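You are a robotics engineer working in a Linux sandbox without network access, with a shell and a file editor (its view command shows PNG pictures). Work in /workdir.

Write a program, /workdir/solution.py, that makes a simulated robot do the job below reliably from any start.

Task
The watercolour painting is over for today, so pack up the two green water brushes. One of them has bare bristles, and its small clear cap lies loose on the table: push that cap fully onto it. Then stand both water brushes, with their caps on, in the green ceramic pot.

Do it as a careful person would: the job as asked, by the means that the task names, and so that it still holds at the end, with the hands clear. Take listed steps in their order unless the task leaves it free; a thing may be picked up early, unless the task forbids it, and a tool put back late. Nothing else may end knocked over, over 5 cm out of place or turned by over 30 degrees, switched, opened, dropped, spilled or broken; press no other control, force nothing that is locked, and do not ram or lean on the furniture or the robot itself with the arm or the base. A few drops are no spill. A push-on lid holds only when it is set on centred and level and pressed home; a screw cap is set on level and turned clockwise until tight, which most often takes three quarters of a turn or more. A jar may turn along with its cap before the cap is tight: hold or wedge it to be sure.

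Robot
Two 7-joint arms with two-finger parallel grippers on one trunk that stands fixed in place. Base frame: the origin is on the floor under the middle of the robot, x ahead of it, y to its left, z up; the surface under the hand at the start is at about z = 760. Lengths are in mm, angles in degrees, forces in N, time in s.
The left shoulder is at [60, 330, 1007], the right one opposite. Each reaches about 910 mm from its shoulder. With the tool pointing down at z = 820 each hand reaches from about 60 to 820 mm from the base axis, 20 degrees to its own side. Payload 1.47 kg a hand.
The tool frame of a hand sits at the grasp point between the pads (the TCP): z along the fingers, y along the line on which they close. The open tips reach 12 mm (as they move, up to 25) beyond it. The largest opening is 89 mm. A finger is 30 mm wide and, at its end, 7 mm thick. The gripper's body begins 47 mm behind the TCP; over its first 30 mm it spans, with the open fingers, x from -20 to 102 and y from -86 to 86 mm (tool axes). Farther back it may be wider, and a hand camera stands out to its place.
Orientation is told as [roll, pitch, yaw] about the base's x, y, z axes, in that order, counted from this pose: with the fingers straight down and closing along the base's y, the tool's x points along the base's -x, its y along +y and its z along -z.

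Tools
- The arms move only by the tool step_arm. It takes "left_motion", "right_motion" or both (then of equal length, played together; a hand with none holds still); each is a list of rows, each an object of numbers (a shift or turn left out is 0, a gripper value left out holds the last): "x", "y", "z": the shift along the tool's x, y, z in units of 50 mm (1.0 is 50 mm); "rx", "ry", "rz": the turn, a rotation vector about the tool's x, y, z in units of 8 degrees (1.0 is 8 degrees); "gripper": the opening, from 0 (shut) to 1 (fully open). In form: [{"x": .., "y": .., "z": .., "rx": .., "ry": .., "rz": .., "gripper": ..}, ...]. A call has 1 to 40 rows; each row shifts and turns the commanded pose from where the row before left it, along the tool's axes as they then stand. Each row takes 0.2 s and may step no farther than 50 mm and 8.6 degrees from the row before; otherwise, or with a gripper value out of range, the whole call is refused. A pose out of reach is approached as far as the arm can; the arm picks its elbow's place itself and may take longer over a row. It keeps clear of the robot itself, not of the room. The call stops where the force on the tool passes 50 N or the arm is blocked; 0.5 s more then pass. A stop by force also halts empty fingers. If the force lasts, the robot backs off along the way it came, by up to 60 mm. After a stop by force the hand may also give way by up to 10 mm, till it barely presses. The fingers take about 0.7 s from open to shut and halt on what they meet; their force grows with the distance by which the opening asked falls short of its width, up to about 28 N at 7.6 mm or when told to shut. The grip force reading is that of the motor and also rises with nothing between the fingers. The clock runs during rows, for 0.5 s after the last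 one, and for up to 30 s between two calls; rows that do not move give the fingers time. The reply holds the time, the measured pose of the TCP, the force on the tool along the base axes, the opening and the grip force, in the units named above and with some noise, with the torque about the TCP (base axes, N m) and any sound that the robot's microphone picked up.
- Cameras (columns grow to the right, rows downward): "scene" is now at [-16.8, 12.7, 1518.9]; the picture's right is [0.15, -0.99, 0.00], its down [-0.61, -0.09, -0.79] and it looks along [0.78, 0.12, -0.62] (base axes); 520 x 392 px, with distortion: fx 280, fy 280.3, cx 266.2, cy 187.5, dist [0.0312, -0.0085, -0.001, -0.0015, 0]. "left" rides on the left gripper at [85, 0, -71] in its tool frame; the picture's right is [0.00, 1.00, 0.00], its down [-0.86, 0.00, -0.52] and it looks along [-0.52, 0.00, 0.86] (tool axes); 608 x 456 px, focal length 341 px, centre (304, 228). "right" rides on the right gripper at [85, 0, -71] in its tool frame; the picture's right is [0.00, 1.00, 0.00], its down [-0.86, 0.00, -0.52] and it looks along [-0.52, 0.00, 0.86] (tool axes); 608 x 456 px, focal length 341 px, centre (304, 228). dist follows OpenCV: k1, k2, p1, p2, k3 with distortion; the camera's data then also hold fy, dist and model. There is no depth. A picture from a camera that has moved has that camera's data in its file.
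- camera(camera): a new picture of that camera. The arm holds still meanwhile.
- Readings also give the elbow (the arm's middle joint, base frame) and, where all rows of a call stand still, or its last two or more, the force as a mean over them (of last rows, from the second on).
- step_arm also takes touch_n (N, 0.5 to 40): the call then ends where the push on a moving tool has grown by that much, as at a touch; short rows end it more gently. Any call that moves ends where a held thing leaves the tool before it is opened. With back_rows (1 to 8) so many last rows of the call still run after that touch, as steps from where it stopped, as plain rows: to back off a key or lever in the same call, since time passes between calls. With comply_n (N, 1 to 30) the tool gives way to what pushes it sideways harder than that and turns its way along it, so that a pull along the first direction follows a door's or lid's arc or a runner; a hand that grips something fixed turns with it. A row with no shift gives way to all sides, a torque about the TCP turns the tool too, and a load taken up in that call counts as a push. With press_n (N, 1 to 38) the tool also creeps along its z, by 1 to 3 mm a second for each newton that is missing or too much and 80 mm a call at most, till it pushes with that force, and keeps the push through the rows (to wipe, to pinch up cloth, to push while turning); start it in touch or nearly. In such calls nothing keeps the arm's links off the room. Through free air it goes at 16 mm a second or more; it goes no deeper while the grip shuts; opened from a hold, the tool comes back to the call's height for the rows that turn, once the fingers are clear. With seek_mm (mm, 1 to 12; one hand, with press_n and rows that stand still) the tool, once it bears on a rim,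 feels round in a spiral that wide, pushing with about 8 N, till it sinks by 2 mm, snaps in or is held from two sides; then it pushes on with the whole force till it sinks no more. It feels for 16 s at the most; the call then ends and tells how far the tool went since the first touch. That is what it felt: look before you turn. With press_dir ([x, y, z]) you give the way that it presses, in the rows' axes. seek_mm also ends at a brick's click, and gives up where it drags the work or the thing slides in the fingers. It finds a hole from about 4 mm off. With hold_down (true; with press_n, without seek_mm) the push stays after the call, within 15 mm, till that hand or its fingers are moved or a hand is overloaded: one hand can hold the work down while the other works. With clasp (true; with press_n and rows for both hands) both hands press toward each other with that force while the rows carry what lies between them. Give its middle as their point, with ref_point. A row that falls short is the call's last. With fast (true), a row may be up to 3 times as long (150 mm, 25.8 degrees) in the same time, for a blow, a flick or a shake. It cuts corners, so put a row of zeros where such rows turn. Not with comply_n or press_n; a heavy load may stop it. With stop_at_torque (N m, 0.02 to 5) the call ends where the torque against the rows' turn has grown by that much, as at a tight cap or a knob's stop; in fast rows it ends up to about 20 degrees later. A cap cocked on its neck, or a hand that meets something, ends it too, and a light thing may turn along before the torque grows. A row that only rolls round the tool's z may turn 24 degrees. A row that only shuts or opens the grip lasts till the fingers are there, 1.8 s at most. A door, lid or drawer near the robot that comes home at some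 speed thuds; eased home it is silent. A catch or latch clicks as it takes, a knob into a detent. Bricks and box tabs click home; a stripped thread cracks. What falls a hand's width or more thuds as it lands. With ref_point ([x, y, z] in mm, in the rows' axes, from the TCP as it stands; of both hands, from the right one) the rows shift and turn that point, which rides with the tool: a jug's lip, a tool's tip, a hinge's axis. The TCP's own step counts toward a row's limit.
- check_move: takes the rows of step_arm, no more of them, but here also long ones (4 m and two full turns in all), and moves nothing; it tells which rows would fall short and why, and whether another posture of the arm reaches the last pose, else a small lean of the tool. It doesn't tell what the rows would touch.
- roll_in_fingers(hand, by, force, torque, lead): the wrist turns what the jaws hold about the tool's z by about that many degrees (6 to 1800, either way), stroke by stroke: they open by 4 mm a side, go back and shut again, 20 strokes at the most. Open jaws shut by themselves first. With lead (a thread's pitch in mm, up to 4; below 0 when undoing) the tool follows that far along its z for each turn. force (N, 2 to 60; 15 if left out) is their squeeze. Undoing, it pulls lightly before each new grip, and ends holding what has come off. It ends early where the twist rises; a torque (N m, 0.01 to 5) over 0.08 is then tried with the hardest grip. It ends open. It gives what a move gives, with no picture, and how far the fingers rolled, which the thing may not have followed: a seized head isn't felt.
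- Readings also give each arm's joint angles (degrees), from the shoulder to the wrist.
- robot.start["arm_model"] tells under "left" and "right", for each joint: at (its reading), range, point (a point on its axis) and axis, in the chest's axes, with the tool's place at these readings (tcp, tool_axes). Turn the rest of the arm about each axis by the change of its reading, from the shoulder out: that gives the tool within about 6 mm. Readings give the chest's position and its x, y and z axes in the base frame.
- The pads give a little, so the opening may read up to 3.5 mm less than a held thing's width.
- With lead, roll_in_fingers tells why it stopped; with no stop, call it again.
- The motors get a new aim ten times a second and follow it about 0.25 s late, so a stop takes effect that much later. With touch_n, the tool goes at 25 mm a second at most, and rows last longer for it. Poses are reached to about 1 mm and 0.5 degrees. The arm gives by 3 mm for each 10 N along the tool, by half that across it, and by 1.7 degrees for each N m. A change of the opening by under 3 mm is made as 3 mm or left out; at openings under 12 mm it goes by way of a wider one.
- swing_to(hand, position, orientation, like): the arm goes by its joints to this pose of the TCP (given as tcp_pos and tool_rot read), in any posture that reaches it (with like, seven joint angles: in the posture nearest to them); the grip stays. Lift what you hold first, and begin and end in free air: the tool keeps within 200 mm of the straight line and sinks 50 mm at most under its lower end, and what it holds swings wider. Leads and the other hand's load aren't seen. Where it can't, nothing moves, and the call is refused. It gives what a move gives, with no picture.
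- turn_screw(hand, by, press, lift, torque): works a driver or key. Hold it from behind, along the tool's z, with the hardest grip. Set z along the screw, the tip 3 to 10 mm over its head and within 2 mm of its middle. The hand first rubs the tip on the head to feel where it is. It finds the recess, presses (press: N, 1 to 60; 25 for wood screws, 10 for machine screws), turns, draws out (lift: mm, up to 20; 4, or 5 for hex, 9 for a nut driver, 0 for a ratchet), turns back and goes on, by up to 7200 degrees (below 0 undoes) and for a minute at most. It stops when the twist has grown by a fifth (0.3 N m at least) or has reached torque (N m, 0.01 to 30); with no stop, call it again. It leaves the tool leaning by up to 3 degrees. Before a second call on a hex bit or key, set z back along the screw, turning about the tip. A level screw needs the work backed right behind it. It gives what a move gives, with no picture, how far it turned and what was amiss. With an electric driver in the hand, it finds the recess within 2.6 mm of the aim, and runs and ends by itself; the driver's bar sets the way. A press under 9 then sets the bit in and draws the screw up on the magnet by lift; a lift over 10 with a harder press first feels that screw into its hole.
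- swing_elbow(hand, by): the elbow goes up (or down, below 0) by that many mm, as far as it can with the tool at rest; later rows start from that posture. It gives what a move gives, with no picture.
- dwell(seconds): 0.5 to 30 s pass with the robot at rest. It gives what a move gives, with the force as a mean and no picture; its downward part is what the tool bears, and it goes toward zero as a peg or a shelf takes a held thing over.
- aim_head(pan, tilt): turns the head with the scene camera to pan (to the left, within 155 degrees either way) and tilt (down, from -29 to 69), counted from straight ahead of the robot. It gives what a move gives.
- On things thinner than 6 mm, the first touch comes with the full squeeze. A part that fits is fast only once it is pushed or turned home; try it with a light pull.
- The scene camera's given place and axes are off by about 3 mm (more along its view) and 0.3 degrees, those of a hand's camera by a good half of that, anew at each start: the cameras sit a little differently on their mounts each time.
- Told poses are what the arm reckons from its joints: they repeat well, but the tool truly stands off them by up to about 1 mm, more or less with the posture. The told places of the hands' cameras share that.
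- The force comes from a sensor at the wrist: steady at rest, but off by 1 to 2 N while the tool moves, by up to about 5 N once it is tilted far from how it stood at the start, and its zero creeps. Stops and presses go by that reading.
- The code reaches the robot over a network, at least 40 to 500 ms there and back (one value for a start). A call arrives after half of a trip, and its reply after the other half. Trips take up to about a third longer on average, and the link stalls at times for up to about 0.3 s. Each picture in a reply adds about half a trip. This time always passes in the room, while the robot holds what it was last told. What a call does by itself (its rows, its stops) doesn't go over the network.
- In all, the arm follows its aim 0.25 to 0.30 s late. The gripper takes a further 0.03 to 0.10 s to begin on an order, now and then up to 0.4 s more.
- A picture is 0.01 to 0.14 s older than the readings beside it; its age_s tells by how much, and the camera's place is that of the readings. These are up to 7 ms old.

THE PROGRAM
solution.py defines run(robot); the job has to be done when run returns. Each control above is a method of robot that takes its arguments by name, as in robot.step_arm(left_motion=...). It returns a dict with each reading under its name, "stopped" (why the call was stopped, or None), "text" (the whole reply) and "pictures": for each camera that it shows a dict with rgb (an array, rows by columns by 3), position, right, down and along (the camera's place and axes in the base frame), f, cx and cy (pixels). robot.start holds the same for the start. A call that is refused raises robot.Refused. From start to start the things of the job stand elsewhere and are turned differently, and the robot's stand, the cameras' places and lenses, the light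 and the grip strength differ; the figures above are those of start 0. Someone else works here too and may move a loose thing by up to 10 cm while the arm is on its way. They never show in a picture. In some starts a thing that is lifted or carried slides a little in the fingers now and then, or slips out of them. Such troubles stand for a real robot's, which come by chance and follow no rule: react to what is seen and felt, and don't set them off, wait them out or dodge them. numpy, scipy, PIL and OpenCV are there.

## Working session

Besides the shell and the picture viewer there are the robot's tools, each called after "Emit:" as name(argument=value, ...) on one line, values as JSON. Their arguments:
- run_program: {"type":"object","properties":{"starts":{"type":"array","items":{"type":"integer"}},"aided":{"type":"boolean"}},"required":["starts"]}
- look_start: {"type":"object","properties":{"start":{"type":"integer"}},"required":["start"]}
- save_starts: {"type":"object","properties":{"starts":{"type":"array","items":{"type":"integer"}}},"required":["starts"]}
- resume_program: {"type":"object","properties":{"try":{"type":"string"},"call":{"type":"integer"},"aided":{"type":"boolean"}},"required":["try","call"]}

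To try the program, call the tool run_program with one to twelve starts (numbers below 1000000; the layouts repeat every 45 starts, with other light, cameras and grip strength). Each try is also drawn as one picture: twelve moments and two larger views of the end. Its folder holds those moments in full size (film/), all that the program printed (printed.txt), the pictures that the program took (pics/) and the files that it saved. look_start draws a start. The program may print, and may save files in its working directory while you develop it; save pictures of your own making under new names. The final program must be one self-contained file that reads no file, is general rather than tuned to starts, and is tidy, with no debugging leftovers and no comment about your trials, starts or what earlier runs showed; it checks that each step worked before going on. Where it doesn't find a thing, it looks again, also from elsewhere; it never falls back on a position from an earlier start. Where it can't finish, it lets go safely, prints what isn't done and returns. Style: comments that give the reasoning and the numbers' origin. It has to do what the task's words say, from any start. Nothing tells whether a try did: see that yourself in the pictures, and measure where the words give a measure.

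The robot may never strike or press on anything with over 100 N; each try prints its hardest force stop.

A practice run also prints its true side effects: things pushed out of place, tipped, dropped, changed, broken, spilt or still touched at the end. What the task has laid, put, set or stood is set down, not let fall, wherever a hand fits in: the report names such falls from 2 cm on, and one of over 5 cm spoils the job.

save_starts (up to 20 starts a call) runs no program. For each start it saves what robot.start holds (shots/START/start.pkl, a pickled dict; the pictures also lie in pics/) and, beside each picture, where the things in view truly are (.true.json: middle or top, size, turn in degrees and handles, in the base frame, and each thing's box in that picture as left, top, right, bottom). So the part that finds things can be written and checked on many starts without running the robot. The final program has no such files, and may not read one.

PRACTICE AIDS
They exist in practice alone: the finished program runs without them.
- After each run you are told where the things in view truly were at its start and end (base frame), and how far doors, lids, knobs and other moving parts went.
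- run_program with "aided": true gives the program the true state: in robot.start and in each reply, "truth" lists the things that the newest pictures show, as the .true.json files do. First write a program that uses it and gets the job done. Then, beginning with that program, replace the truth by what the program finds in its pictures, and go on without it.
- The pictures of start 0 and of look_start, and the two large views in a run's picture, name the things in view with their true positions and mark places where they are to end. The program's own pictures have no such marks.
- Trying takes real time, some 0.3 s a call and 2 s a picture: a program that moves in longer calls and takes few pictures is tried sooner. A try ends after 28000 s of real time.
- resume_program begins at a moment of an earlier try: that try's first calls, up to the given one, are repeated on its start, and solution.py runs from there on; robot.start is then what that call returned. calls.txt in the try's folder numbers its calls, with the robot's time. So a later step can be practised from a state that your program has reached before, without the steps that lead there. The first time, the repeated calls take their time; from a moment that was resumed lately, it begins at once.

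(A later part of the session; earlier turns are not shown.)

```bash
cd /workdir; python3 - <<'E'
import json
seen={}
for s in range(45):
    d={}
    for c in ['scene','left','right']:
        for t in json.load(open(f'shots/{s}/pics/000_{c}.true.json'))['things']: d[t['name']]=t
    p=d['painting water brush']['centre']; dx,dy=652-p[0],-182-p[1]
    for n,t in d.items():
        c=t.get('centre')
        if n!='brush pot':
            seen.setdefault(n,set()).add((c[0]+dx,c[1]+dy,c[2],str(t.get('size')),t.get('yaw'),t.get('tilt'),str(t.get('foot_top_z'))))
for n,v in seen.items(): print(n,v)
for s in [3,24,28,30,33,43]:
    for c in ['left']:
        for t in json.load(open(f'shots/{s}/pics/000_{c}.true.json'))['things']:
            if t['name']=='painting water brush cap': print(s,t)
E
python3 - <<'E'
import cv2
im=cv2.imread('/workdir/shots/33/pics/000_left.png')
cv2.imwrite('/workdir/v.png',cv2.resize(im,None,fx=2,fy=2,interpolation=cv2.INTER_CUBIC))
im=cv2.imread('/workdir/shots/30/pics/000_left.png')
cv2.imwrite('/workdir/v2.png',cv2.resize(im,None,fx=2,fy=2,interpolation=cv2.INTER_CUBIC))
E
```

```text
painting water brush {(652.0, -182.0, 768.0, '[20.0, 16.0, 148.0]', -179.0, 87, '[756.0, 780.0]')}
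spare water brush {(705.0, 197.0, 768.0, '[20.0, 16.0, 148.0]', -79.0, 87, '[756.0, 780.0]')}
black gesso jar lid {(669.0, 270.0, 814.0, '[62.0, 62.0, 12.0]', 5.0, 0, '[808.0, 820.0]')}
black ink pad lid {(660.0, -720.0, 774.0, '[80.0, 105.0, 10.0]', -94.0, 0, '[769.0, 779.0]')}
black ink pad {(660.0, -720.0, 767.0, '[80.0, 105.0, 14.0]', -94.0, 0, '[760.0, 774.0]')}
spare water brush cap {(646.0, 185.0, 771.0, '[13.0, 13.0, 38.0]', -79.0, 87, '[764.0, 779.0]')}
white art board {(660.0, -500.0, 761.0, '[120.0, 170.0, 3.0]', -3.0, 0, '[760.0, 763.0]')}
black gesso jar {(669.0, 270.0, 789.0, '[60.0, 60.0, 58.0]', 5.0, 0, '[760.0, 818.0]')}
upper clip handle {(712.0, 235.0, 770.0, 'None', None, None, 'None')}
heat tool switch {(719.0, 375.0, 804.0, 'None', None, None, 'None')}
wide letter clip {(715.0, 231.0, 764.0, '[61.0, 40.0, 10.0]', -142.0, 3, '[758.0, 770.0]')}
quarter sheet of kitchen paper {(725.0, -345.0, 760.0, 'None', None, None, 'None')}
stamped watercolour card {(667.0, -8.0, 760.0, 'None', None, None, 'None'), (668.0, -9.0, 760.0, 'None', None, None, 'None'), (667.0, -9.0, 760.0, 'None', None, None, 'None')}
black disc magnet {(848.0, -222.0, 770.0, '[15.0, 15.0, 5.0]', -85.0, 0, '[767.0, 772.0]'), (828.0, -207.0, 770.0, '[15.0, 15.0, 5.0]', -84.0, 0, '[767.0, 772.0]'), (829.0, -187.0, 770.0, '[15.0, 15.0, 5.0]', -98.0, 0, '[767.0, 772.0]')}
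rinse water jar {(850.0, -335.0, 807.0, '[76.0, 76.0, 95.0]', -90.0, 0, '[760.0, 855.0]')}
heat tool {(721.0, 411.0, 782.0, '[222.0, 42.0, 44.0]', 86.0, 0, '[760.0, 804.0]'), (722.0, 411.0, 782.0, '[222.0, 42.0, 44.0]', 86.0, 0, '[760.0, 804.0]')}
painting water brush cap {(750.0, 180.0, 765.0, '[13.0, 13.0, 38.0]', -112.0, 93, '[758.0, 773.0]')}
matte medium cap {(844.0, 219.0, 863.0, '[26.0, 26.0, 15.0]', -38.0, 0, '[855.0, 870.0]'), (844.0, 218.0, 863.0, '[26.0, 26.0, 15.0]', -38.0, 0, '[855.0, 870.0]')}
matte medium bottle {(844.0, 218.0, 814.0, '[39.0, 39.0, 108.0]', -38.0, 0, '[760.0, 868.0]'), (844.0, 219.0, 814.0, '[39.0, 39.0, 108.0]', -38.0, 0, '[760.0, 868.0]')}
flat gesso brush {(659.0, 534.0, 765.0, '[24.0, 10.0, 189.0]', -2.0, 91, '[758.0, 773.0]')}
heat tool cord {(695.0, 540.0, 767.0, 'None', None, None, 'None')}
tulip rubber stamp {(835.0, -685.0, 771.0, '[63.0, 101.0, 23.0]', -87.0, 0, '[760.0, 783.0]')}
peony rubber stamp {(840.0, -575.0, 771.0, '[78.0, 97.0, 23.0]', -95.0, 0, '[760.0, 783.0]')}
sprig rubber stamp {(830.0, -470.0, 771.0, '[64.0, 79.0, 23.0]', -86.0, 0, '[760.0, 783.0]')}
journal cover {(883.0, 315.0, 786.0, 'None', None, None, 'None')}
art journal {(883.0, 317.0, 772.0, '[154.0, 212.0, 24.0]', -97.0, 0, '[760.0, 784.0]')}
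3 {'name': 'painting water brush cap', 'centre': [700.0, 230.0, 765.0], 'size': [13.0, 13.0, 38.0], 'yaw': -112.0, 'tilt': 93, 'foot_top_z': [758.0, 773.0], 'box': [232, 317, 249, 343]}
24 {'name': 'painting water brush cap', 'centre': [700.0, 180.0, 765.0], 'size': [13.0, 13.0, 38.0], 'yaw': -112.0, 'tilt': 93, 'foot_top_z': [758.0, 773.0], 'box': [199, 267, 214, 294]}
28 {'name': 'painting water brush cap', 'centre': [800.0, 230.0, 765.0], 'size': [13.0, 13.0, 38.0], 'yaw': -112.0, 'tilt': 93, 'foot_top_z': [758.0, 773.0], 'box': [220, 370, 235, 394]}
30 {'name': 'painting water brush cap', 'centre': [750.0, 230.0, 765.0], 'size': [13.0, 13.0, 38.0], 'yaw': -112.0, 'tilt': 93, 'foot_top_z': [758.0, 773.0], 'box': [206, 274, 223, 303]}
33 {'name': 'painting water brush cap', 'centre': [750.0, 180.0, 765.0], 'size': [13.0, 13.0, 38.0], 'yaw': -112.0, 'tilt': 93, 'foot_top_z': [758.0, 773.0], 'box': [245, 274, 265, 305]}
43 {'name': 'painting water brush cap', 'centre': [750.0, 230.0, 765.0], 'size': [13.0, 13.0, 38.0], 'yaw': -112.0, 'tilt': 93, 'foot_top_z': [758.0, 773.0], 'box': [202, 308, 216, 332]}
```

View /workdir/v.png

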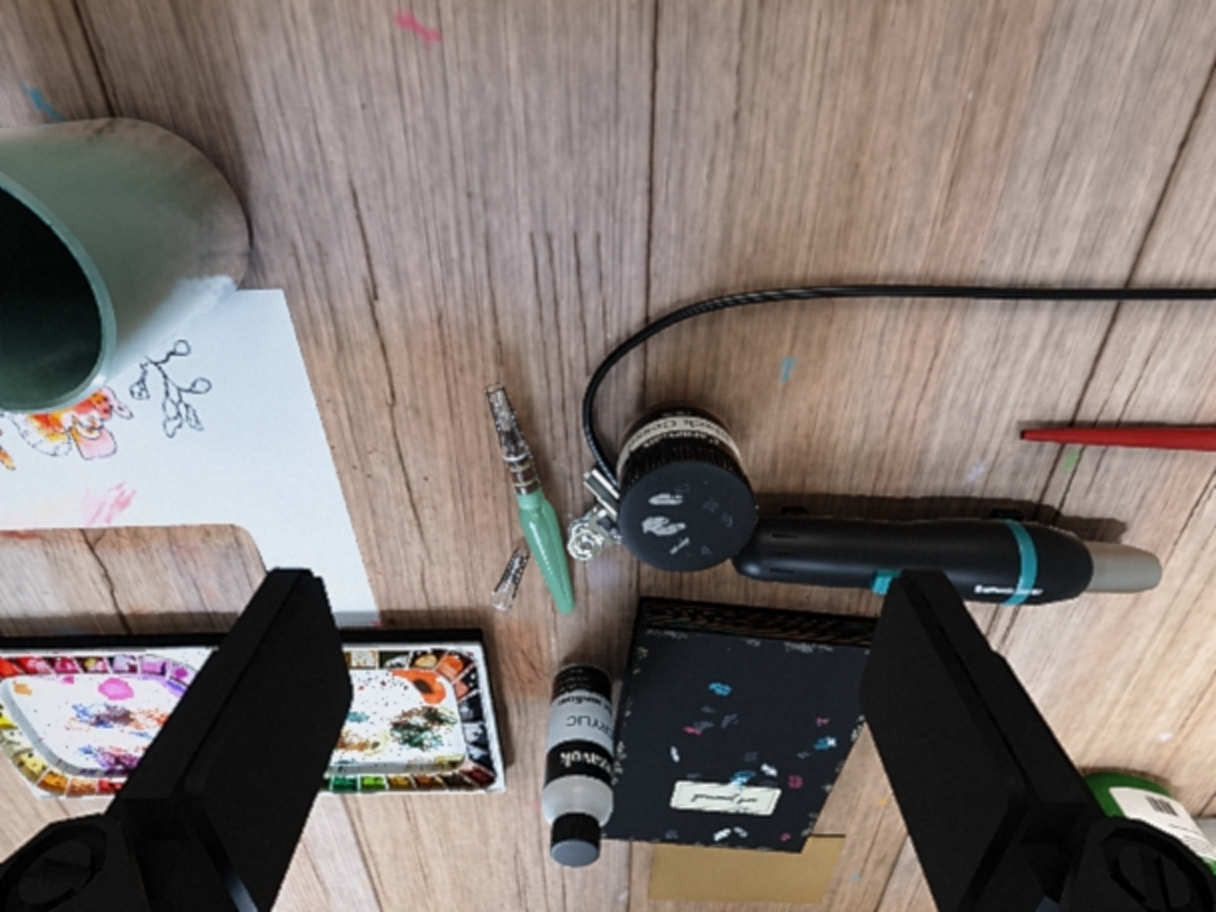

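View /workdir/v2.png

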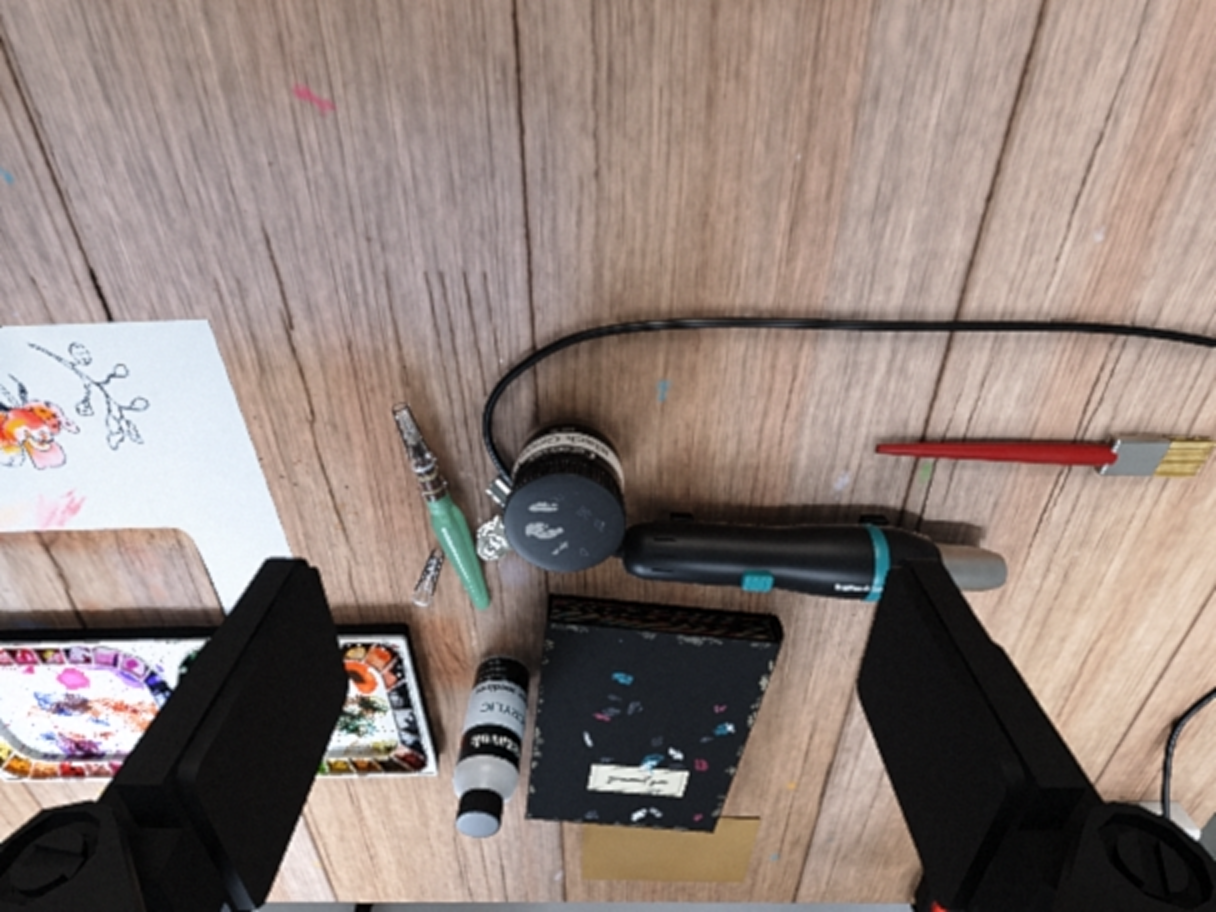

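```bash
mkdir -p /workdir/dev; cd /workdir; cat > dev/lib0.py <<'E'
import numpy as np, cv2, pickle, time, os
from scipy.spatial.transform import Rotation as Rot
R0=np.diag([-1.,1,-1])
def rpy2R(a): return Rot.from_euler('xyz',a,degrees=True).as_matrix()@R0
def R2rpy(R): return Rot.from_matrix(R@R0).as_euler('xyz',degrees=True)
def rv(v): return Rot.from_rotvec(np.radians(v)).as_matrix()
def Rz(a): return rv([0,0,a])
def Ry(a): return rv([0,a,0])
def Rx(a): return rv([a,0,0])
def ang(R): return np.degrees(Rot.from_matrix(R).as_rotvec())
class B:
    def __init__(s,robot):
        s.r=robot; s.last=dict(robot.start); s.log=[]
    def up(s,r):
        s.last.update(r); return r
    def pose(s,h): return np.array(s.last[h+'_tcp_pos']),rpy2R(s.last[h+'_tool_rot'])
    def rows(s,h,p,R,g=None,step=40,turn=8,n=None):
        p0,Ra=s.pose(h); p=np.array(p,float)
        w=ang(Ra.T@R)
        n=n or max(1,int(np.ceil(max(np.linalg.norm(p-p0)/step,np.linalg.norm(w)/turn))))
        rows=[]
        for i in range(n):
            d=(Ra@rv(w*i/n)).T@(p-p0)/n/50
            row=dict(zip(['x','y','z','rx','ry','rz'],map(float,[*d,*(w/n/8)])))
            if g is not None: row['gripper']=g
            rows.append(row)
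        return rows
    def go(s,h,p,R,g=None,step=40,turn=8,**k):
        r=s.up(s.r.step_arm(**{h+'_motion':s.rows(h,p,R,g,step,turn)},**k))
        q,Q=s.pose(h)
        print('go',h,np.round(p,1),'err',np.round(q-p,1),np.round(ang(R.T@Q),1),r['stopped'],'F',r[h+'_wrist_force'],'w',r[h+'_gripper_width'],r[h+'_grasp_force'],'j',r[h+'_joint angles'],list(r.get('pictures',{})),r['time'])
        return r
    def grip(s,h,g):
        r=s.up(s.r.step_arm(**{h+'_motion':[{'gripper':g}]}))
        print('grip',h,g,r[h+'_gripper_width'],r[h+'_grasp_force'],r[h+'_wrist_force'])
        return r
    def swing(s,h,p,R,like=None):
        k={} if like is None else {'like':[float(v) for v in like]}
        r=s.up(s.r.swing_to(hand=h,position=[float(v) for v in p],orientation=[float(v) for v in R2rpy(R)],**k))
        q,Q=s.pose(h)
        print('swing',h,np.round(p,1),'err',np.round(q-p,1),np.round(ang(R.T@Q),1),r['stopped'],'j',r[h+'_joint angles'],r['time'])
        return r
    def pic(s,c):
        r=s.up(s.r.camera(camera=c)); s.log.append(r); return r['pictures'][c]
    def save(s,n='log.pkl'): pickle.dump(s.log,open(n,'wb'))
def truth(r,name):
    t=r['truth']
    for x in t:
        if x['name']==name: return x
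E
cat dev/lib0.py > solution.py; cat >> solution.py <<'E'
def run(robot):
    b=B(robot)
    print(os.getcwd(), os.listdir('.'), dir(robot))
    print(robot.start['truth'])
    r=b.go('left',[600,180,950],Ry(0)@R0)
    print(r['text']); print(r.keys())
    b.pic('left')
    b.go('left',[680,180,870],Ry(0)@R0)
    b.pic('left')
    b.go('left',[740,180,880],R0)
    b.pic('left')
    b.go('right',[650,-170,900],Rz(0)@R0)
    b.pic('right')
    b.go('right',[660,-130,830],Rz(0)@R0)
    b.pic('right')
    b.go('right',[600,-130,950],Rz(0)@R0)
    b.go('left',[500,150,1000],R0,g=0.15)
    b.go('right',[500,-100,1000],Rz(90)@Ry(-50)@R0)
    b.pic('right');b.pic('left');b.pic('scene')
    b.save()
E
```

```text
(no output)
```

Emit:
run_program(starts=[33], aided=true)

```text
start 33: the program ran to its end; ended at 18 s after 16 calls; force stops 0; side effects: none; picture: runs/005_start33/film.png
truly, at the start (base frame, mm): painting water brush middle [652.0, -182.0, 768.0], turned -179.0 degrees; spare water brush middle [705.0, 197.0, 768.0], turned -79.0 degrees; black gesso jar lid middle [669.0, 270.0, 814.0], turned 5.0 degrees; black gesso jar middle [669.0, 270.0, 789.0], turned 5.0 degrees; spare water brush cap middle [646.0, 185.0, 771.0], turned -79.0 degrees; upper clip handle middle [712.0, 235.0, 770.0], turned to -0.0 degrees (shut 0.0, open 24.0); wide letter clip middle [715.0, 231.0, 764.0], turned -142.0 degrees; brush pot middle [554.0, 41.0, 810.0], turned 104.0 degrees; heat tool switch middle [719.0, 375.0, 804.0], slid to 0.0 (shut 0.0, open 8.0); painting water brush cap middle [750.0, 180.0, 765.0], turned -112.0 degrees; matte medium cap middle [844.0, 218.0, 863.0], turned -38.0 degrees; heat tool middle [722.0, 411.0, 782.0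], turned 86.0 degrees; matte medium bottle middle [844.0, 218.0, 814.0], turned -38.0 degrees; stamped watercolour card middle [667.0, -9.0, 760.0], its own corners [[584.0, 87.0, 760.0], [593.0, -131.0, 760.0], [722.0, -125.0, 760.0], [794.0, 96.0, 760.0]], 100% lying open; journal cover middle [883.0, 315.0, 786.0], turned to -0.0 degrees (shut 0.0, open 189.0); art journal middle [883.0, 317.0, 772.0], turned -97.0 degrees
truly, at the end (base frame, mm): painting water brush middle [652.0, -182.0, 768.0], turned -179.0 degrees; spare water brush middle [705.0, 197.0, 768.0], turned -79.0 degrees; brush pot middle [554.0, 41.0, 810.0], turned 104.0 degrees; spare water brush cap middle [646.0, 185.0, 771.0], turned -79.0 degrees; black gesso jar lid middle [669.0, 270.0, 814.0], turned 5.0 degrees; stamped watercolour card middle [667.0, -9.0, 760.0], its own corners [[584.0, 87.0, 760.0], [593.0, -131.0, 760.0], [722.0, -125.0, 760.0], [794.0, 96.0, 760.0]], 100% lying open; black gesso jar middle [669.0, 270.0, 789.0], turned 5.0 degrees; upper clip handle middle [712.0, 235.0, 770.0], turned to -0.0 degrees (shut 0.0, open 24.0); wide letter clip middle [715.0, 231.0, 764.0], turned -142.0 degrees; painting water brush cap middle [750.0, 180.0, 765.0], turned -112.0 degrees; heat tool switch middle [719.0, 375.0, 804.0], slid to 0.0 (shut 0.0, open 8.0); matte medium cap middle [844.0, 218.0, 863.0], turned -38.0 degrees; black disc magnet middle [829.0, -187.0, 770.0], turned -98.0 degrees; quarter sheet of kitchen paper middle [725.0, -345.0, 760.0], its own corners [[663.0, -298.0, 760.0], [678.0, -407.0, 760.0], [787.0, -392.0, 760.0], [772.0, -283.0, 760.0]], 100% lying open; black disc magnet middle [828.0, -207.0, 770.0], turned -84.0 degrees; black disc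 magnet middle [830.0, -225.0, 770.0], turned -87.0 degrees
truly, parts that move: upper clip handle turns from 0 (shut) to 24 (open) degrees: -0 at the start, -0 to -0 on the way, -0 at the end; heat tool switch slides from 0 (shut) to 8 (open) mm: 0 at the start, 0 to 0 on the way, 0 at the end; journal cover turns from 0 (shut) to 189 (open) degrees: -0 at the start, -0 to -0 on the way, -0 at the end
0, 'tilt': 0, 'foot_top_z': [760.0, 784.0]}]
go left [600 180 950] err [ 0.  -0.1 -0.3] [-0.1  0.1  0. ] None F [0.2, -0.1, -0.2] w 88.9 0.2 j [-8.0, 20.2, 27.6, 96.3, -10.1, 66.2, -157.8] [] 1.2
time: 1.2
left_tcp_pos: [600.0, 179.9, 949.7]
left_tool_rot: [0.1, 0.1, 0.0]
left_wrist_force: [0.2, -0.1, -0.2]
left_moment: [0.01, 0.03, 0.0]
left_gripper_width: 88.9
left_grasp_force: 0.2
left_joint angles: [-8.0, 20.2, 27.6, 96.3, -10.1, 66.2, -157.8]
left_elbow: [206.9, 325.8, 1266.0]
right_tcp_pos: [438.3, -146.6, 1015.4]
right_tool_rot: [0.0, 0.1, -0.1]
right_wrist_force: [0.0, 0.0, -0.1]
right_moment: [0.01, 0.0, 0.0]
right_gripper_width: 88.9
right_grasp_force: 0.1
right_joint angles: [66.3, -13.8, -36.8, 120.4, -8.6, 71.1, -146.7]
right_elbow: [76.9, -368.9, 1302.0]
left joints allow a turn about the tool's z of: [20.0, -340.0]
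chest position: [-0.0, 0.1, 1007.1]
chest axes: [[1.0, -0.0001, 0.0], [0.0001, 1.0, 0.0], [0.0, 0.0, 1.0]]
head pan, tilt: [4.3, 49.4]
dict_keys(['stopped', 'text', 'time', 'left_tcp_pos', 'left_tool_rot', 'left_wrist_force', 'left_moment', 'left_gripper_width', 'left_grasp_force', 'left_joint angles', 'left_elbow', 'right_tcp_pos', 'right_tool_rot', 'right_wrist_force', 'right_moment', 'right_gripper_width', 'right_grasp_force', 'right_joint angles', 'right_elbow', "left joints allow a turn about the tool's z of", 'chest position', 'chest axes', 'head pan, tilt', 'truth', 'pictures'])
go left [680 180 870] err [0.1 0.1 1.2] [0.  0.1 0. ] None F [0.0, 0.0, 0.1] w 88.9 0.0 j [-3.2, 40.4, 23.8, 78.6, -16.9, 64.5, -157.1] [] 3.3
go left [740 180 880] err [-0.3 -0.1 -0.1] [0.  0.1 0. ] None F [0.2, -0.1, -0.3] w 88.9 0.1 j [2.7, 56.3, 21.7, 48.9, -18.3, 77.5, -160.8] [] 4.5
go right [ 650 -170  900] err [-0.1  1.4  1.6] [-0.1  0.1  0.1] None F [0.0, 0.3, -0.2] w 88.9 0.0 j [37.6, 34.0, -29.6, 85.4, 17.8, 65.4, -175.2] [] 7.4
go right [ 660 -130  830] err [-0.1 -1.2 -0.7] [-0.1  0.1  0.1] None F [0.2, 0.4, 0.1] w 88.9 0.0 j [36.9, 42.5, -25.3, 83.0, 19.9, 58.9, -172.8] [] 9.5
go right [ 600 -130  950] err [ 0.4  0.1 -1.3] [ 0.2 -0.2  0. ] None F [0.0, 0.2, 0.0] w 88.9 0.1 j [44.6, 23.8, -29.5, 92.1, 12.1, 67.3, -167.4] [] 11.8
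go left [ 500  150 1000] err [-0.2 -1.4 -1.8] [ 0.  -0.3  0. ] None F [0.0, 0.0, 0.1] w 12.7 0.0 j [-9.1, -0.1, 31.6, 112.0, -0.1, 67.9, -157.6] [] 14.6
go right [ 500 -100 1000] err [ 30.   -8.7 -14.7] [11.4 11.4 24.4] None F [1.6, 0.9, 0.7] w 88.9 0.1 j [-50.4, 110.2, 122.1, 121.0, -85.7, 90.6, -175.2] [] 17.7
```

```bash
cd /workdir; ls -R runs/005_start33 | head -50; head -c 1500 runs/005_start33/printed.txt; cat runs/005_start33/calls.txt | cut -c1-200
```

```text
runs/005_start33:
calls.txt
film
film.png
log.pkl
pics
printed.txt
solution.py

runs/005_start33/film:
00_0s.png
01_0s.png
02_7s.png
03_7s.png
04_7s.png
05_15s.png
06_15s.png
07_18s.png
08_18s.png
09_18s.png
10_18s.png
11_18s.png

runs/005_start33/pics:
000_left.json
000_left.png
000_right.json
000_right.png
000_scene.json
000_scene.png
002_left.json
002_left.png
004_left.json
004_left.png
006_left.json
006_left.png
009_right.json
009_right.png
011_right.json
011_right.png
016_right.json
016_right.png
017_left.json
017_left.png
018_scene.json
018_scene.png
/workdir/runs/005_start33 ['.link', 'solution.py', 'printed.txt', 'pics'] ['Refused', '__class__', '__delattr__', '__dict__', '__dir__', '__doc__', '__eq__', '__firstlineno__', '__format__', '__ge__', '__getattr__', '__getattribute__', '__getstate__', '__gt__', '__hash__', '__init__', '__init_subclass__', '__le__', '__lt__', '__module__', '__ne__', '__new__', '__reduce__', '__reduce_ex__', '__repr__', '__setattr__', '__sizeof__', '__static_attributes__', '__str__', '__subclasshook__', '__weakref__', '_answer', '_n', 'start']
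[{'name': 'painting water brush', 'centre': [652.0, -182.0, 768.0], 'size': [20.0, 16.0, 148.0], 'yaw': -179.0, 'tilt': 87, 'foot_top_z': [756.0, 780.0]}, {'name': 'spare water brush', 'centre': [705.0, 197.0, 768.0], 'size': [20.0, 16.0, 148.0], 'yaw': -79.0, 'tilt': 87, 'foot_top_z': [756.0, 780.0]}, {'name': 'black gesso jar lid', 'centre': [669.0, 270.0, 814.0], 'size': [62.0, 62.0, 12.0], 'yaw': 5.0, 'tilt': 0, 'foot_top_z': [808.0, 820.0]}, {'name': 'black gesso jar', 'centre': [669.0, 270.0, 789.0], 'size': [60.0, 60.0, 58.0], 'yaw': 5.0, 'tilt': 0, 'foot_top_z': [760.0, 818.0]}, {'name': 'spare water brush cap', 'centre': [646.0, 185.0, 771.0], 'size': [13.0, 13.0, 38.0], 'yaw': -79.0, 'tilt': 87, 'foot_top_z': [764.0, 779.0]}, {'name': 'upper clip handle', 'centre': [712.0, 235.0, 770.0], 'moves': 'turns', 'axis': [0.78, 0.62, 0.0], 'pivot': [711.0, 235.0, 766.0], 'now': -0.0, 'shut_open': [0.0, 24.0]}, {'name': 'wide letter clip', 'centre': [7151 1.2 s step_arm
2 1.2 s camera
3 3.3 s step_arm
4 3.3 s camera
5 4.5 s step_arm
6 4.6 s camera
7 7.4 s step_arm
8 7.5 s camera
9 9.5 s step_arm
10 9.5 s camera
11 11.8 s step_arm
12 14.6 s step_arm
13 17.7 s step_arm
14 17.8 s camera
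15 17.9 s camera
16 17.9 s camera
```

View /workdir/runs/005_start33/film.png

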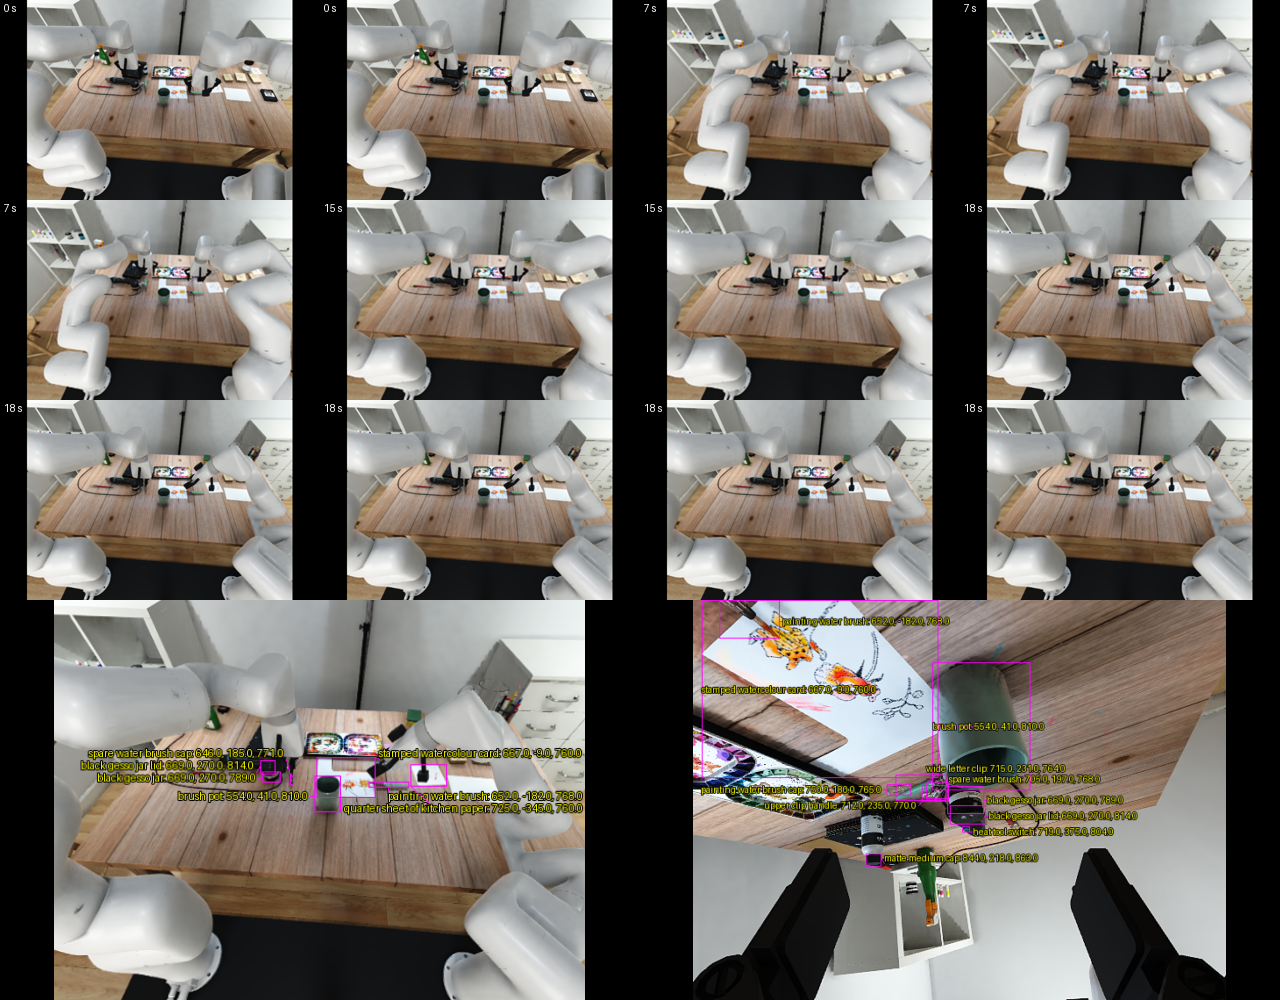

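```bash
cd /workdir; cat > dev/mont.py <<'E'
import sys,cv2,numpy as np
def mont(ims,cols=2,out='/workdir/v.png',scale=1,labels=None):
    ims=[cv2.imread(i) if isinstance(i,str) else i for i in ims]
    ims=[cv2.cvtColor(i,cv2.COLOR_GRAY2BGR) if i.ndim==2 else i for i in ims]
    ims=[cv2.resize(i,None,fx=scale,fy=scale,interpolation=cv2.INTER_CUBIC if scale>1 else cv2.INTER_AREA) for i in ims]
    h=max(i.shape[0] for i in ims);w=max(i.shape[1] for i in ims)
    rows=(len(ims)+cols-1)//cols
    M=np.zeros((rows*h,cols*w,3),np.uint8)
    for k,i in enumerate(ims):
        M[k//cols*h:k//cols*h+i.shape[0],k%cols*w:k%cols*w+i.shape[1]]=i
        if labels: cv2.putText(M,str(labels[k]),(k%cols*w+3,k//cols*h+14),0,0.45,(0,255,255),1)
    cv2.imwrite(out,M)
if __name__=='__main__':
    import os
    a=sys.argv[1:]
    mont(a[3:],int(a[1]),'/workdir/'+a[0],float(a[2]),[os.path.basename(x) for x in a[3:]])
E
cd runs/005_start33/pics; python3 /workdir/dev/mont.py v.png 1 2 004_left.png;python3 /workdir/dev/mont.py v2.png 1 2 011_right.png; python3 /workdir/dev/mont.py v3.png 2 1 002_left.png 006_left.png 009_right.png 017_left.png
```

```text
(no output)
```

View /workdir/v.png

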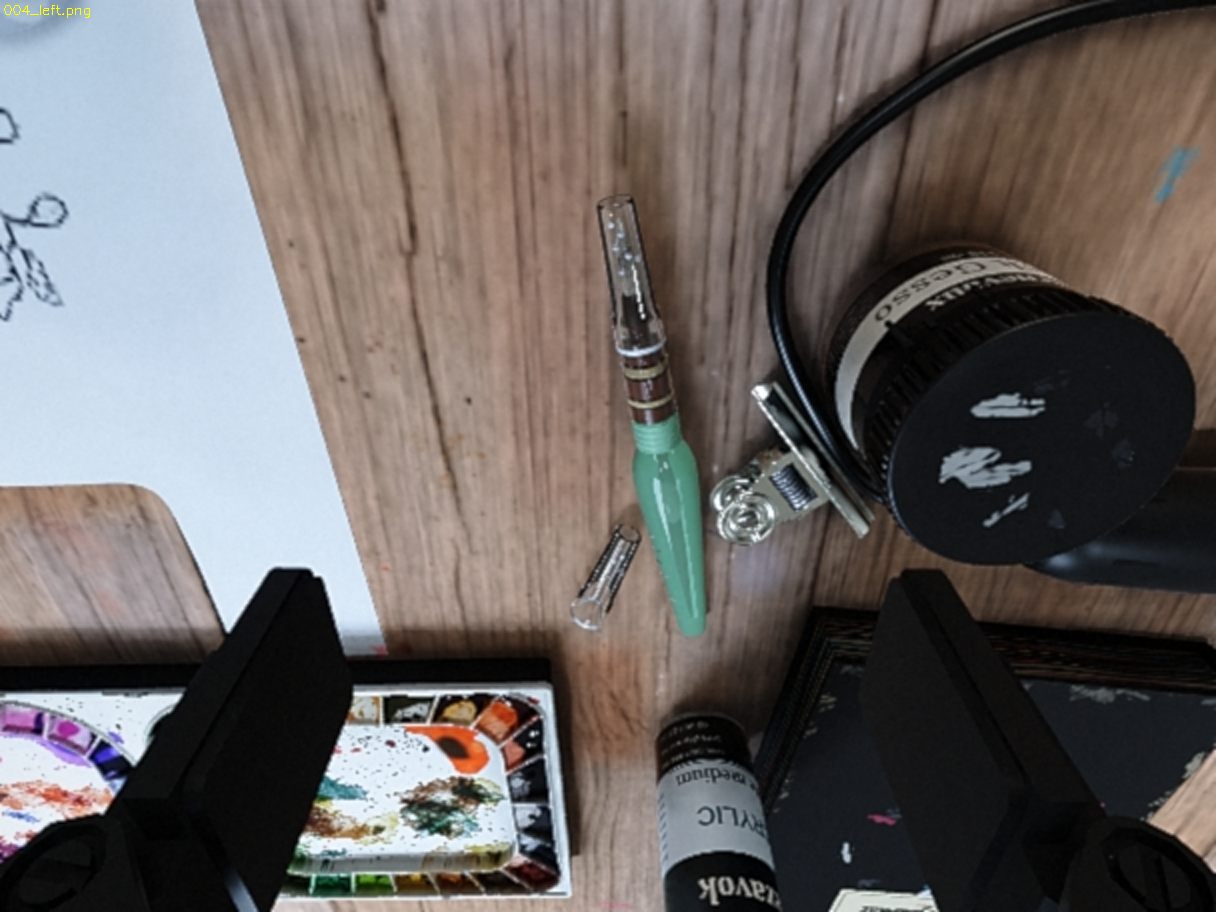

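View /workdir/v2.png

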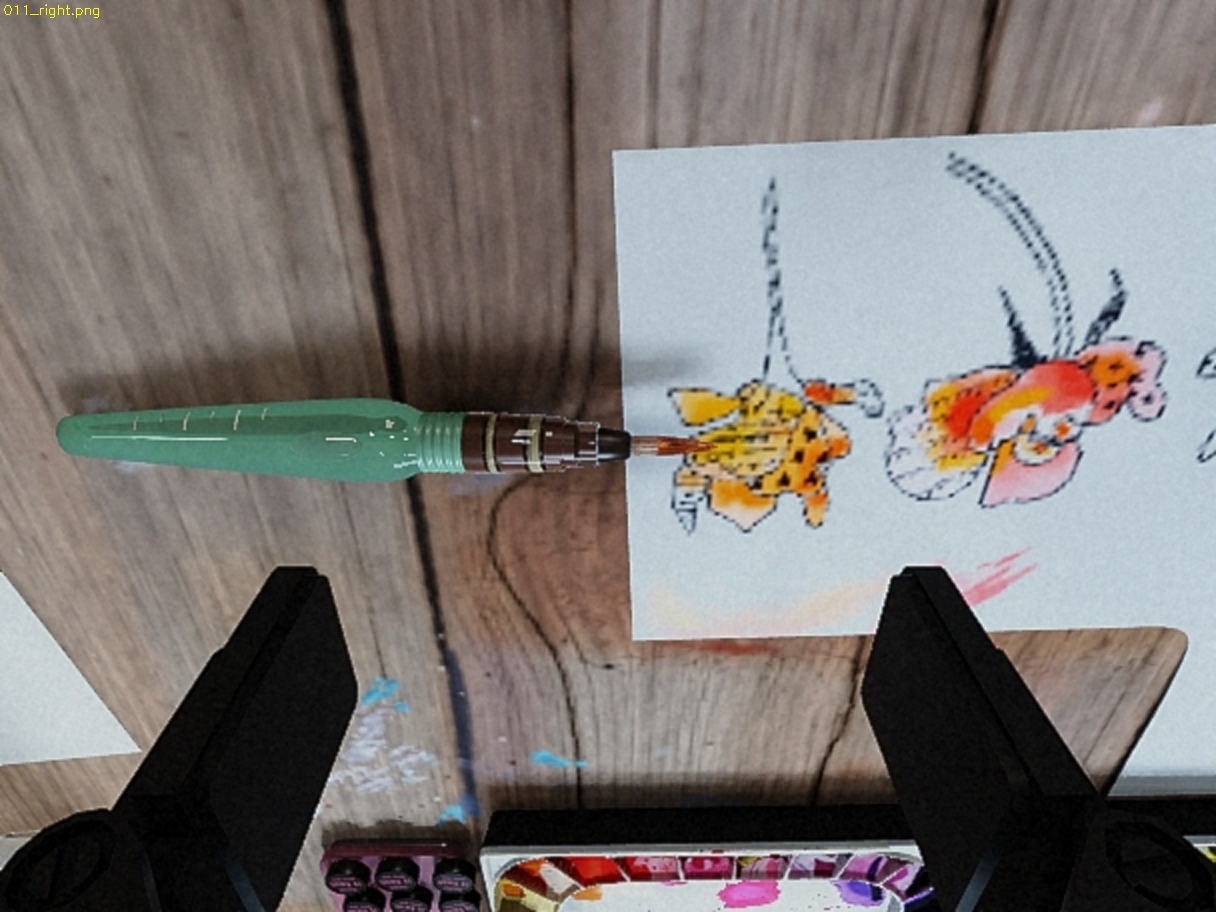

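View /workdir/v3.png

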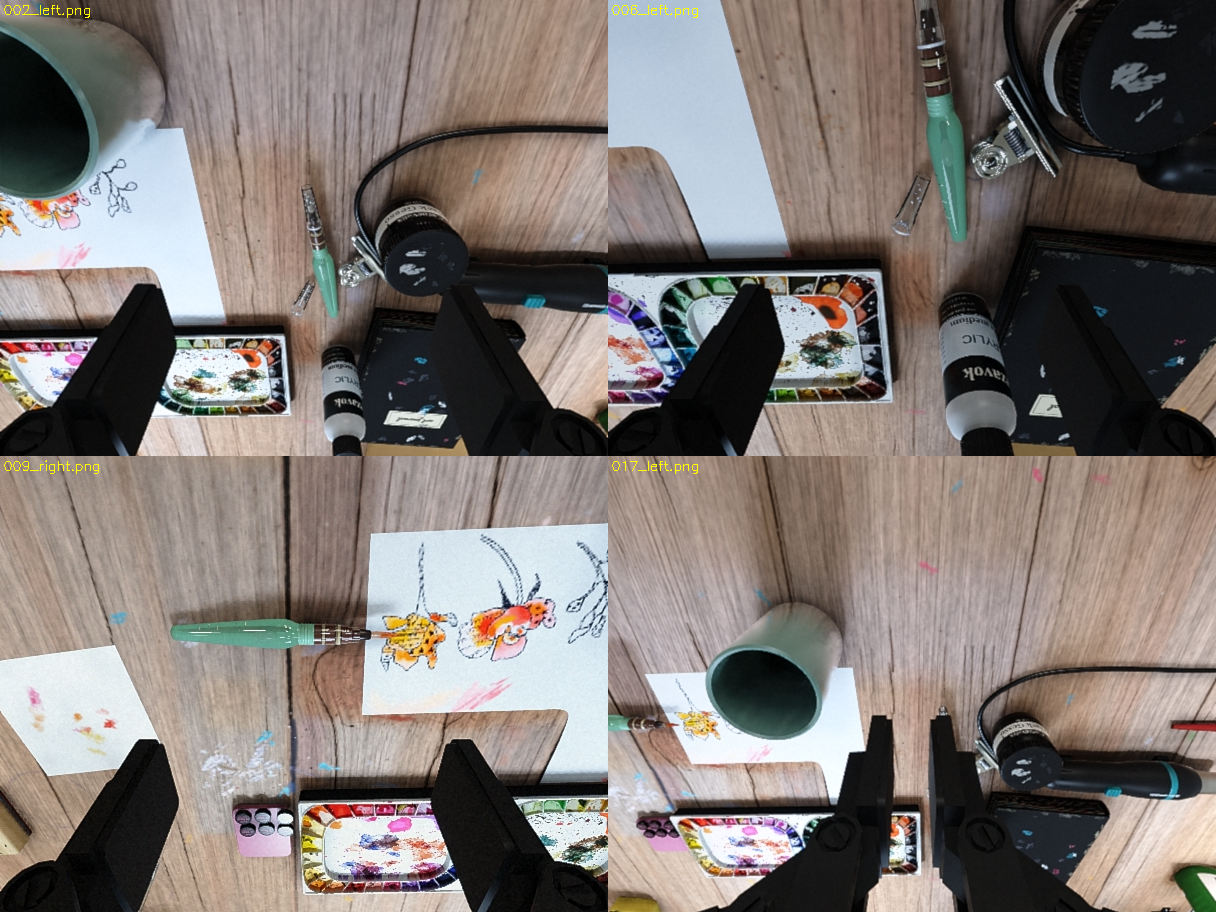

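```bash
cd /workdir; cat > dev/vis0.py <<'E'
import numpy as np, cv2, json, pickle
def load(path):
    d=json.load(open(path.replace('.png','.json')))
    for k in ['position','right','down','along']: d[k]=np.array(d[k],float)
    d['rgb']=cv2.imread(path)[:,:,::-1].copy()
    return d
def project(p,X):
    D=np.asarray(X,float)-p['position']
    z=D@p['along']; x=D@p['right']/z; y=D@p['down']/z
    if 'dist' in p:
        k1,k2,p1,p2,k3=p['dist']; r=x*x+y*y; g=1+r*(k1+r*(k2+r*k3))
        x,y=x*g+2*p1*x*y+p2*(r+2*x*x), y*g+p1*(r+2*y*y)+2*p2*x*y
    return np.stack([p['cx']+p['f']*x,p['cy']+p.get('fy',p['f'])*y],-1)
def plane(p,o,u,v,ur,vr,res,interp=cv2.INTER_CUBIC):
    a=np.arange(ur[0],ur[1],res);b=np.arange(vr[0],vr[1],res)
    X=np.array(o,float)+a[None,:,None]*np.array(u,float)+b[:,None,None]*np.array(v,float)
    uv=(project(p,X)-0.5).astype(np.float32)
    return cv2.remap(p['rgb'],uv[...,0],uv[...,1],interp)
def grid(im,ur,vr,res,step=10):
    im=np.ascontiguousarray(im[:,:,::-1]).copy()
    for a in range(int(np.ceil(ur[0]/step))*step,int(ur[1]),step):
        x=int((a-ur[0])/res); cv2.line(im,(x,0),(x,10),(0,255,255)); cv2.line(im,(x,im.shape[0]-10),(x,im.shape[0]),(0,255,255)); cv2.putText(im,str(a),(x+2,20),0,0.35,(0,255,255))
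    for a in range(int(np.ceil(vr[0]/step))*step,int(vr[1]),step):
        y=int((a-vr[0])/res); cv2.line(im,(0,y),(10,y),(0,255,255)); cv2.putText(im,str(a),(12,y+4),0,0.35,(0,255,255))
    return im
def axis(yaw,tilt):
    a=np.radians(yaw-90);t=np.radians(tilt)
    return np.array([np.cos(a)*np.sin(t),np.sin(a)*np.sin(t),np.cos(t)])
def side(p,o,u,ur,vr,res):
    o=np.array(o,float); v=np.cross(u,p['position']-o); v/=np.linalg.norm(v)
    return grid(plane(p,o,u,v,ur,vr,res),ur,vr,res)
E
cat > /tmp/a.py <<'E'
import sys; sys.path.insert(0,'/workdir/dev')
from vis0 import *; from mont import mont
d='/workdir/runs/005_start33/pics/'
ims=[]
ur=(-80,90);vr=(-15,15);res=1/7
ims.append(side(load(d+'011_right.png'),[652,-182,768],axis(-179,87),ur,vr,res))
ims.append(side(load(d+'004_left.png'),[705,197,768],axis(-79,87),ur,vr,res))
ims.append(side(load(d+'006_left.png'),[705,197,768],axis(-79,87),ur,vr,res))
for n in ['004','006']:
    ims.append(side(load(d+n+'_left.png'),[750,180,765.5],axis(-112,93),ur,vr,res))
mont(ims,1)
E
python3 /tmp/a.py
```

```text
(no output)
```

View /workdir/v.png

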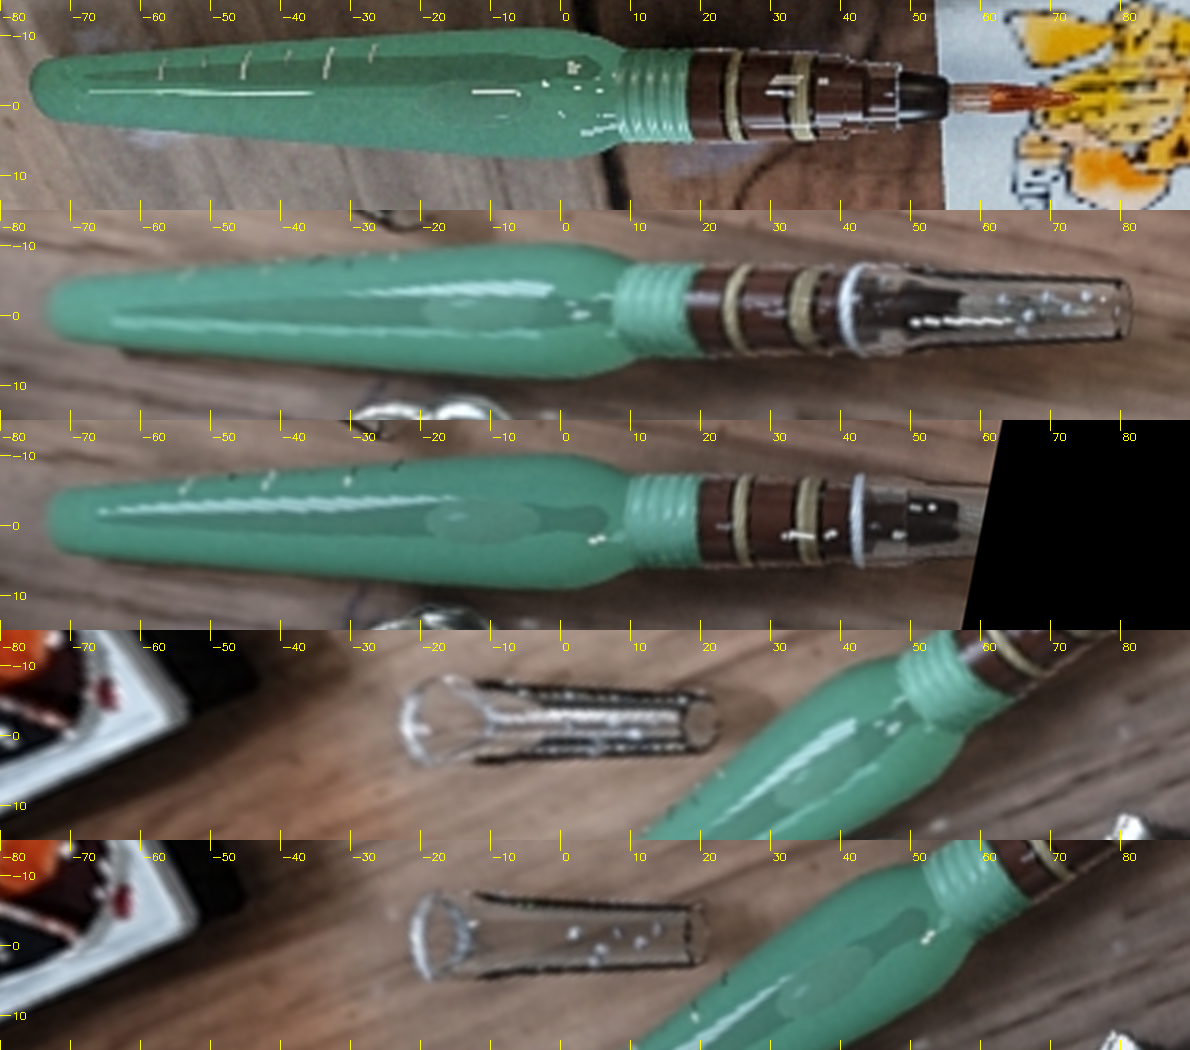

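```bash
cd /workdir; cat > dev/kin0.py <<'E'
import numpy as np
from scipy.spatial.transform import Rotation as Rot
def axrot(a,t):
    K=np.array([[0,-a[2],a[1]],[a[2],0,-a[0]],[-a[1],a[0],0]])
    return np.eye(3)+np.sin(t)*K+(1-np.cos(t))*K@K
class Arm:
    def __init__(s,start,h):
        m=start['arm_model'][h]; C=np.array(start['chest axes']).T; c=np.array(start['chest position'])
        s.at=np.array(m['at']); s.lim=np.array(m['range'])
        s.P=np.array(m['point'])@C.T+c; s.A=np.array(m['axis'])@C.T; s.A/=np.linalg.norm(s.A,axis=1)[:,None]
        s.t=C@m['tcp']+c; s.R=C@np.array(m['tool_axes']).T
    def fk(s,q):
        R=np.eye(3);t=np.zeros(3);P=[];A=[]
        for p,a,d in zip(s.P,s.A,np.radians(q-s.at)):
            P.append(R@p+t);A.append(R@a)
            Q=axrot(a,d); t=t+R@(p-Q@p); R=R@Q
        return R@s.t+t,R@s.R,np.array(P),np.array(A)
    def ik(s,p,R,q,margin=5,it=60):
        q=np.array(q,float); lo=s.lim[:,0]+margin;hi=s.lim[:,1]-margin; lo[3]=max(lo[3],25)
        for i in range(it):
            t,Q,P,A=s.fk(q)
            e=np.r_[(p-t)/200,Rot.from_matrix(R@Q.T).as_rotvec()]
            if np.linalg.norm(e)<1e-3: return q
            J=np.vstack([np.cross(A,t-P).T/200,A.T])
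            for k in range(3):
                d=J.T@np.linalg.solve(J@J.T+1e-3*np.eye(6),e)
                bad=((q<=lo)&(d<0))|((q>=hi)&(d>0))
                if not bad.any(): break
                J[:,bad]=0
            d*=min(1,0.4/np.abs(d).max())
            q=np.clip(q+np.degrees(d),lo,hi)
        return None
E
cat > /tmp/a.py <<'E'
import sys; sys.path.insert(0,'/workdir/dev')
from kin0 import *; from lib0 import *
np.set_printoptions(precision=1,suppress=True,linewidth=150)
st=pickle.load(open('/workdir/shots/33/start.pkl','rb'))
log=pickle.load(open('/workdir/runs/005_start33/log.pkl','rb'))
A={h:Arm(st,h) for h in ['left','right']}
for r in log:
    for h in A:
        t,Q,P,_=A[h].fk(np.array(r[h+'_joint angles']))
        print(h,t-r[h+'_tcp_pos'],ang(Q.T@rpy2R(r[h+'_tool_rot'])))
for h in A:
    t,Q,P,Ax=A[h].fk(np.zeros(7)); print(h,t,Q,P,Ax,sep='\n')
for c in [(700,230),(750,180),(800,230),(800,130)]:
    for lean in [0,5,10,15,20,25,30]:
        R=Rz(158)@Ry(lean)@R0
        q=A['left'].ik(np.array([*c,765])-20*R[:,2],R,[0,40,0,80,0,60,0])
        print(c,lean,R[:,2],q)
E
python3 /tmp/a.py
```

```text
Traceback (most recent call last):
  File "/tmp/a.py", line 9, in <module>
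    t,Q,P,_=A[h].fk(np.array(r[h+'_joint angles']))
                             ~^^^^^^^^^^^^^^^^^^^
KeyError: 'left_joint angles'
```

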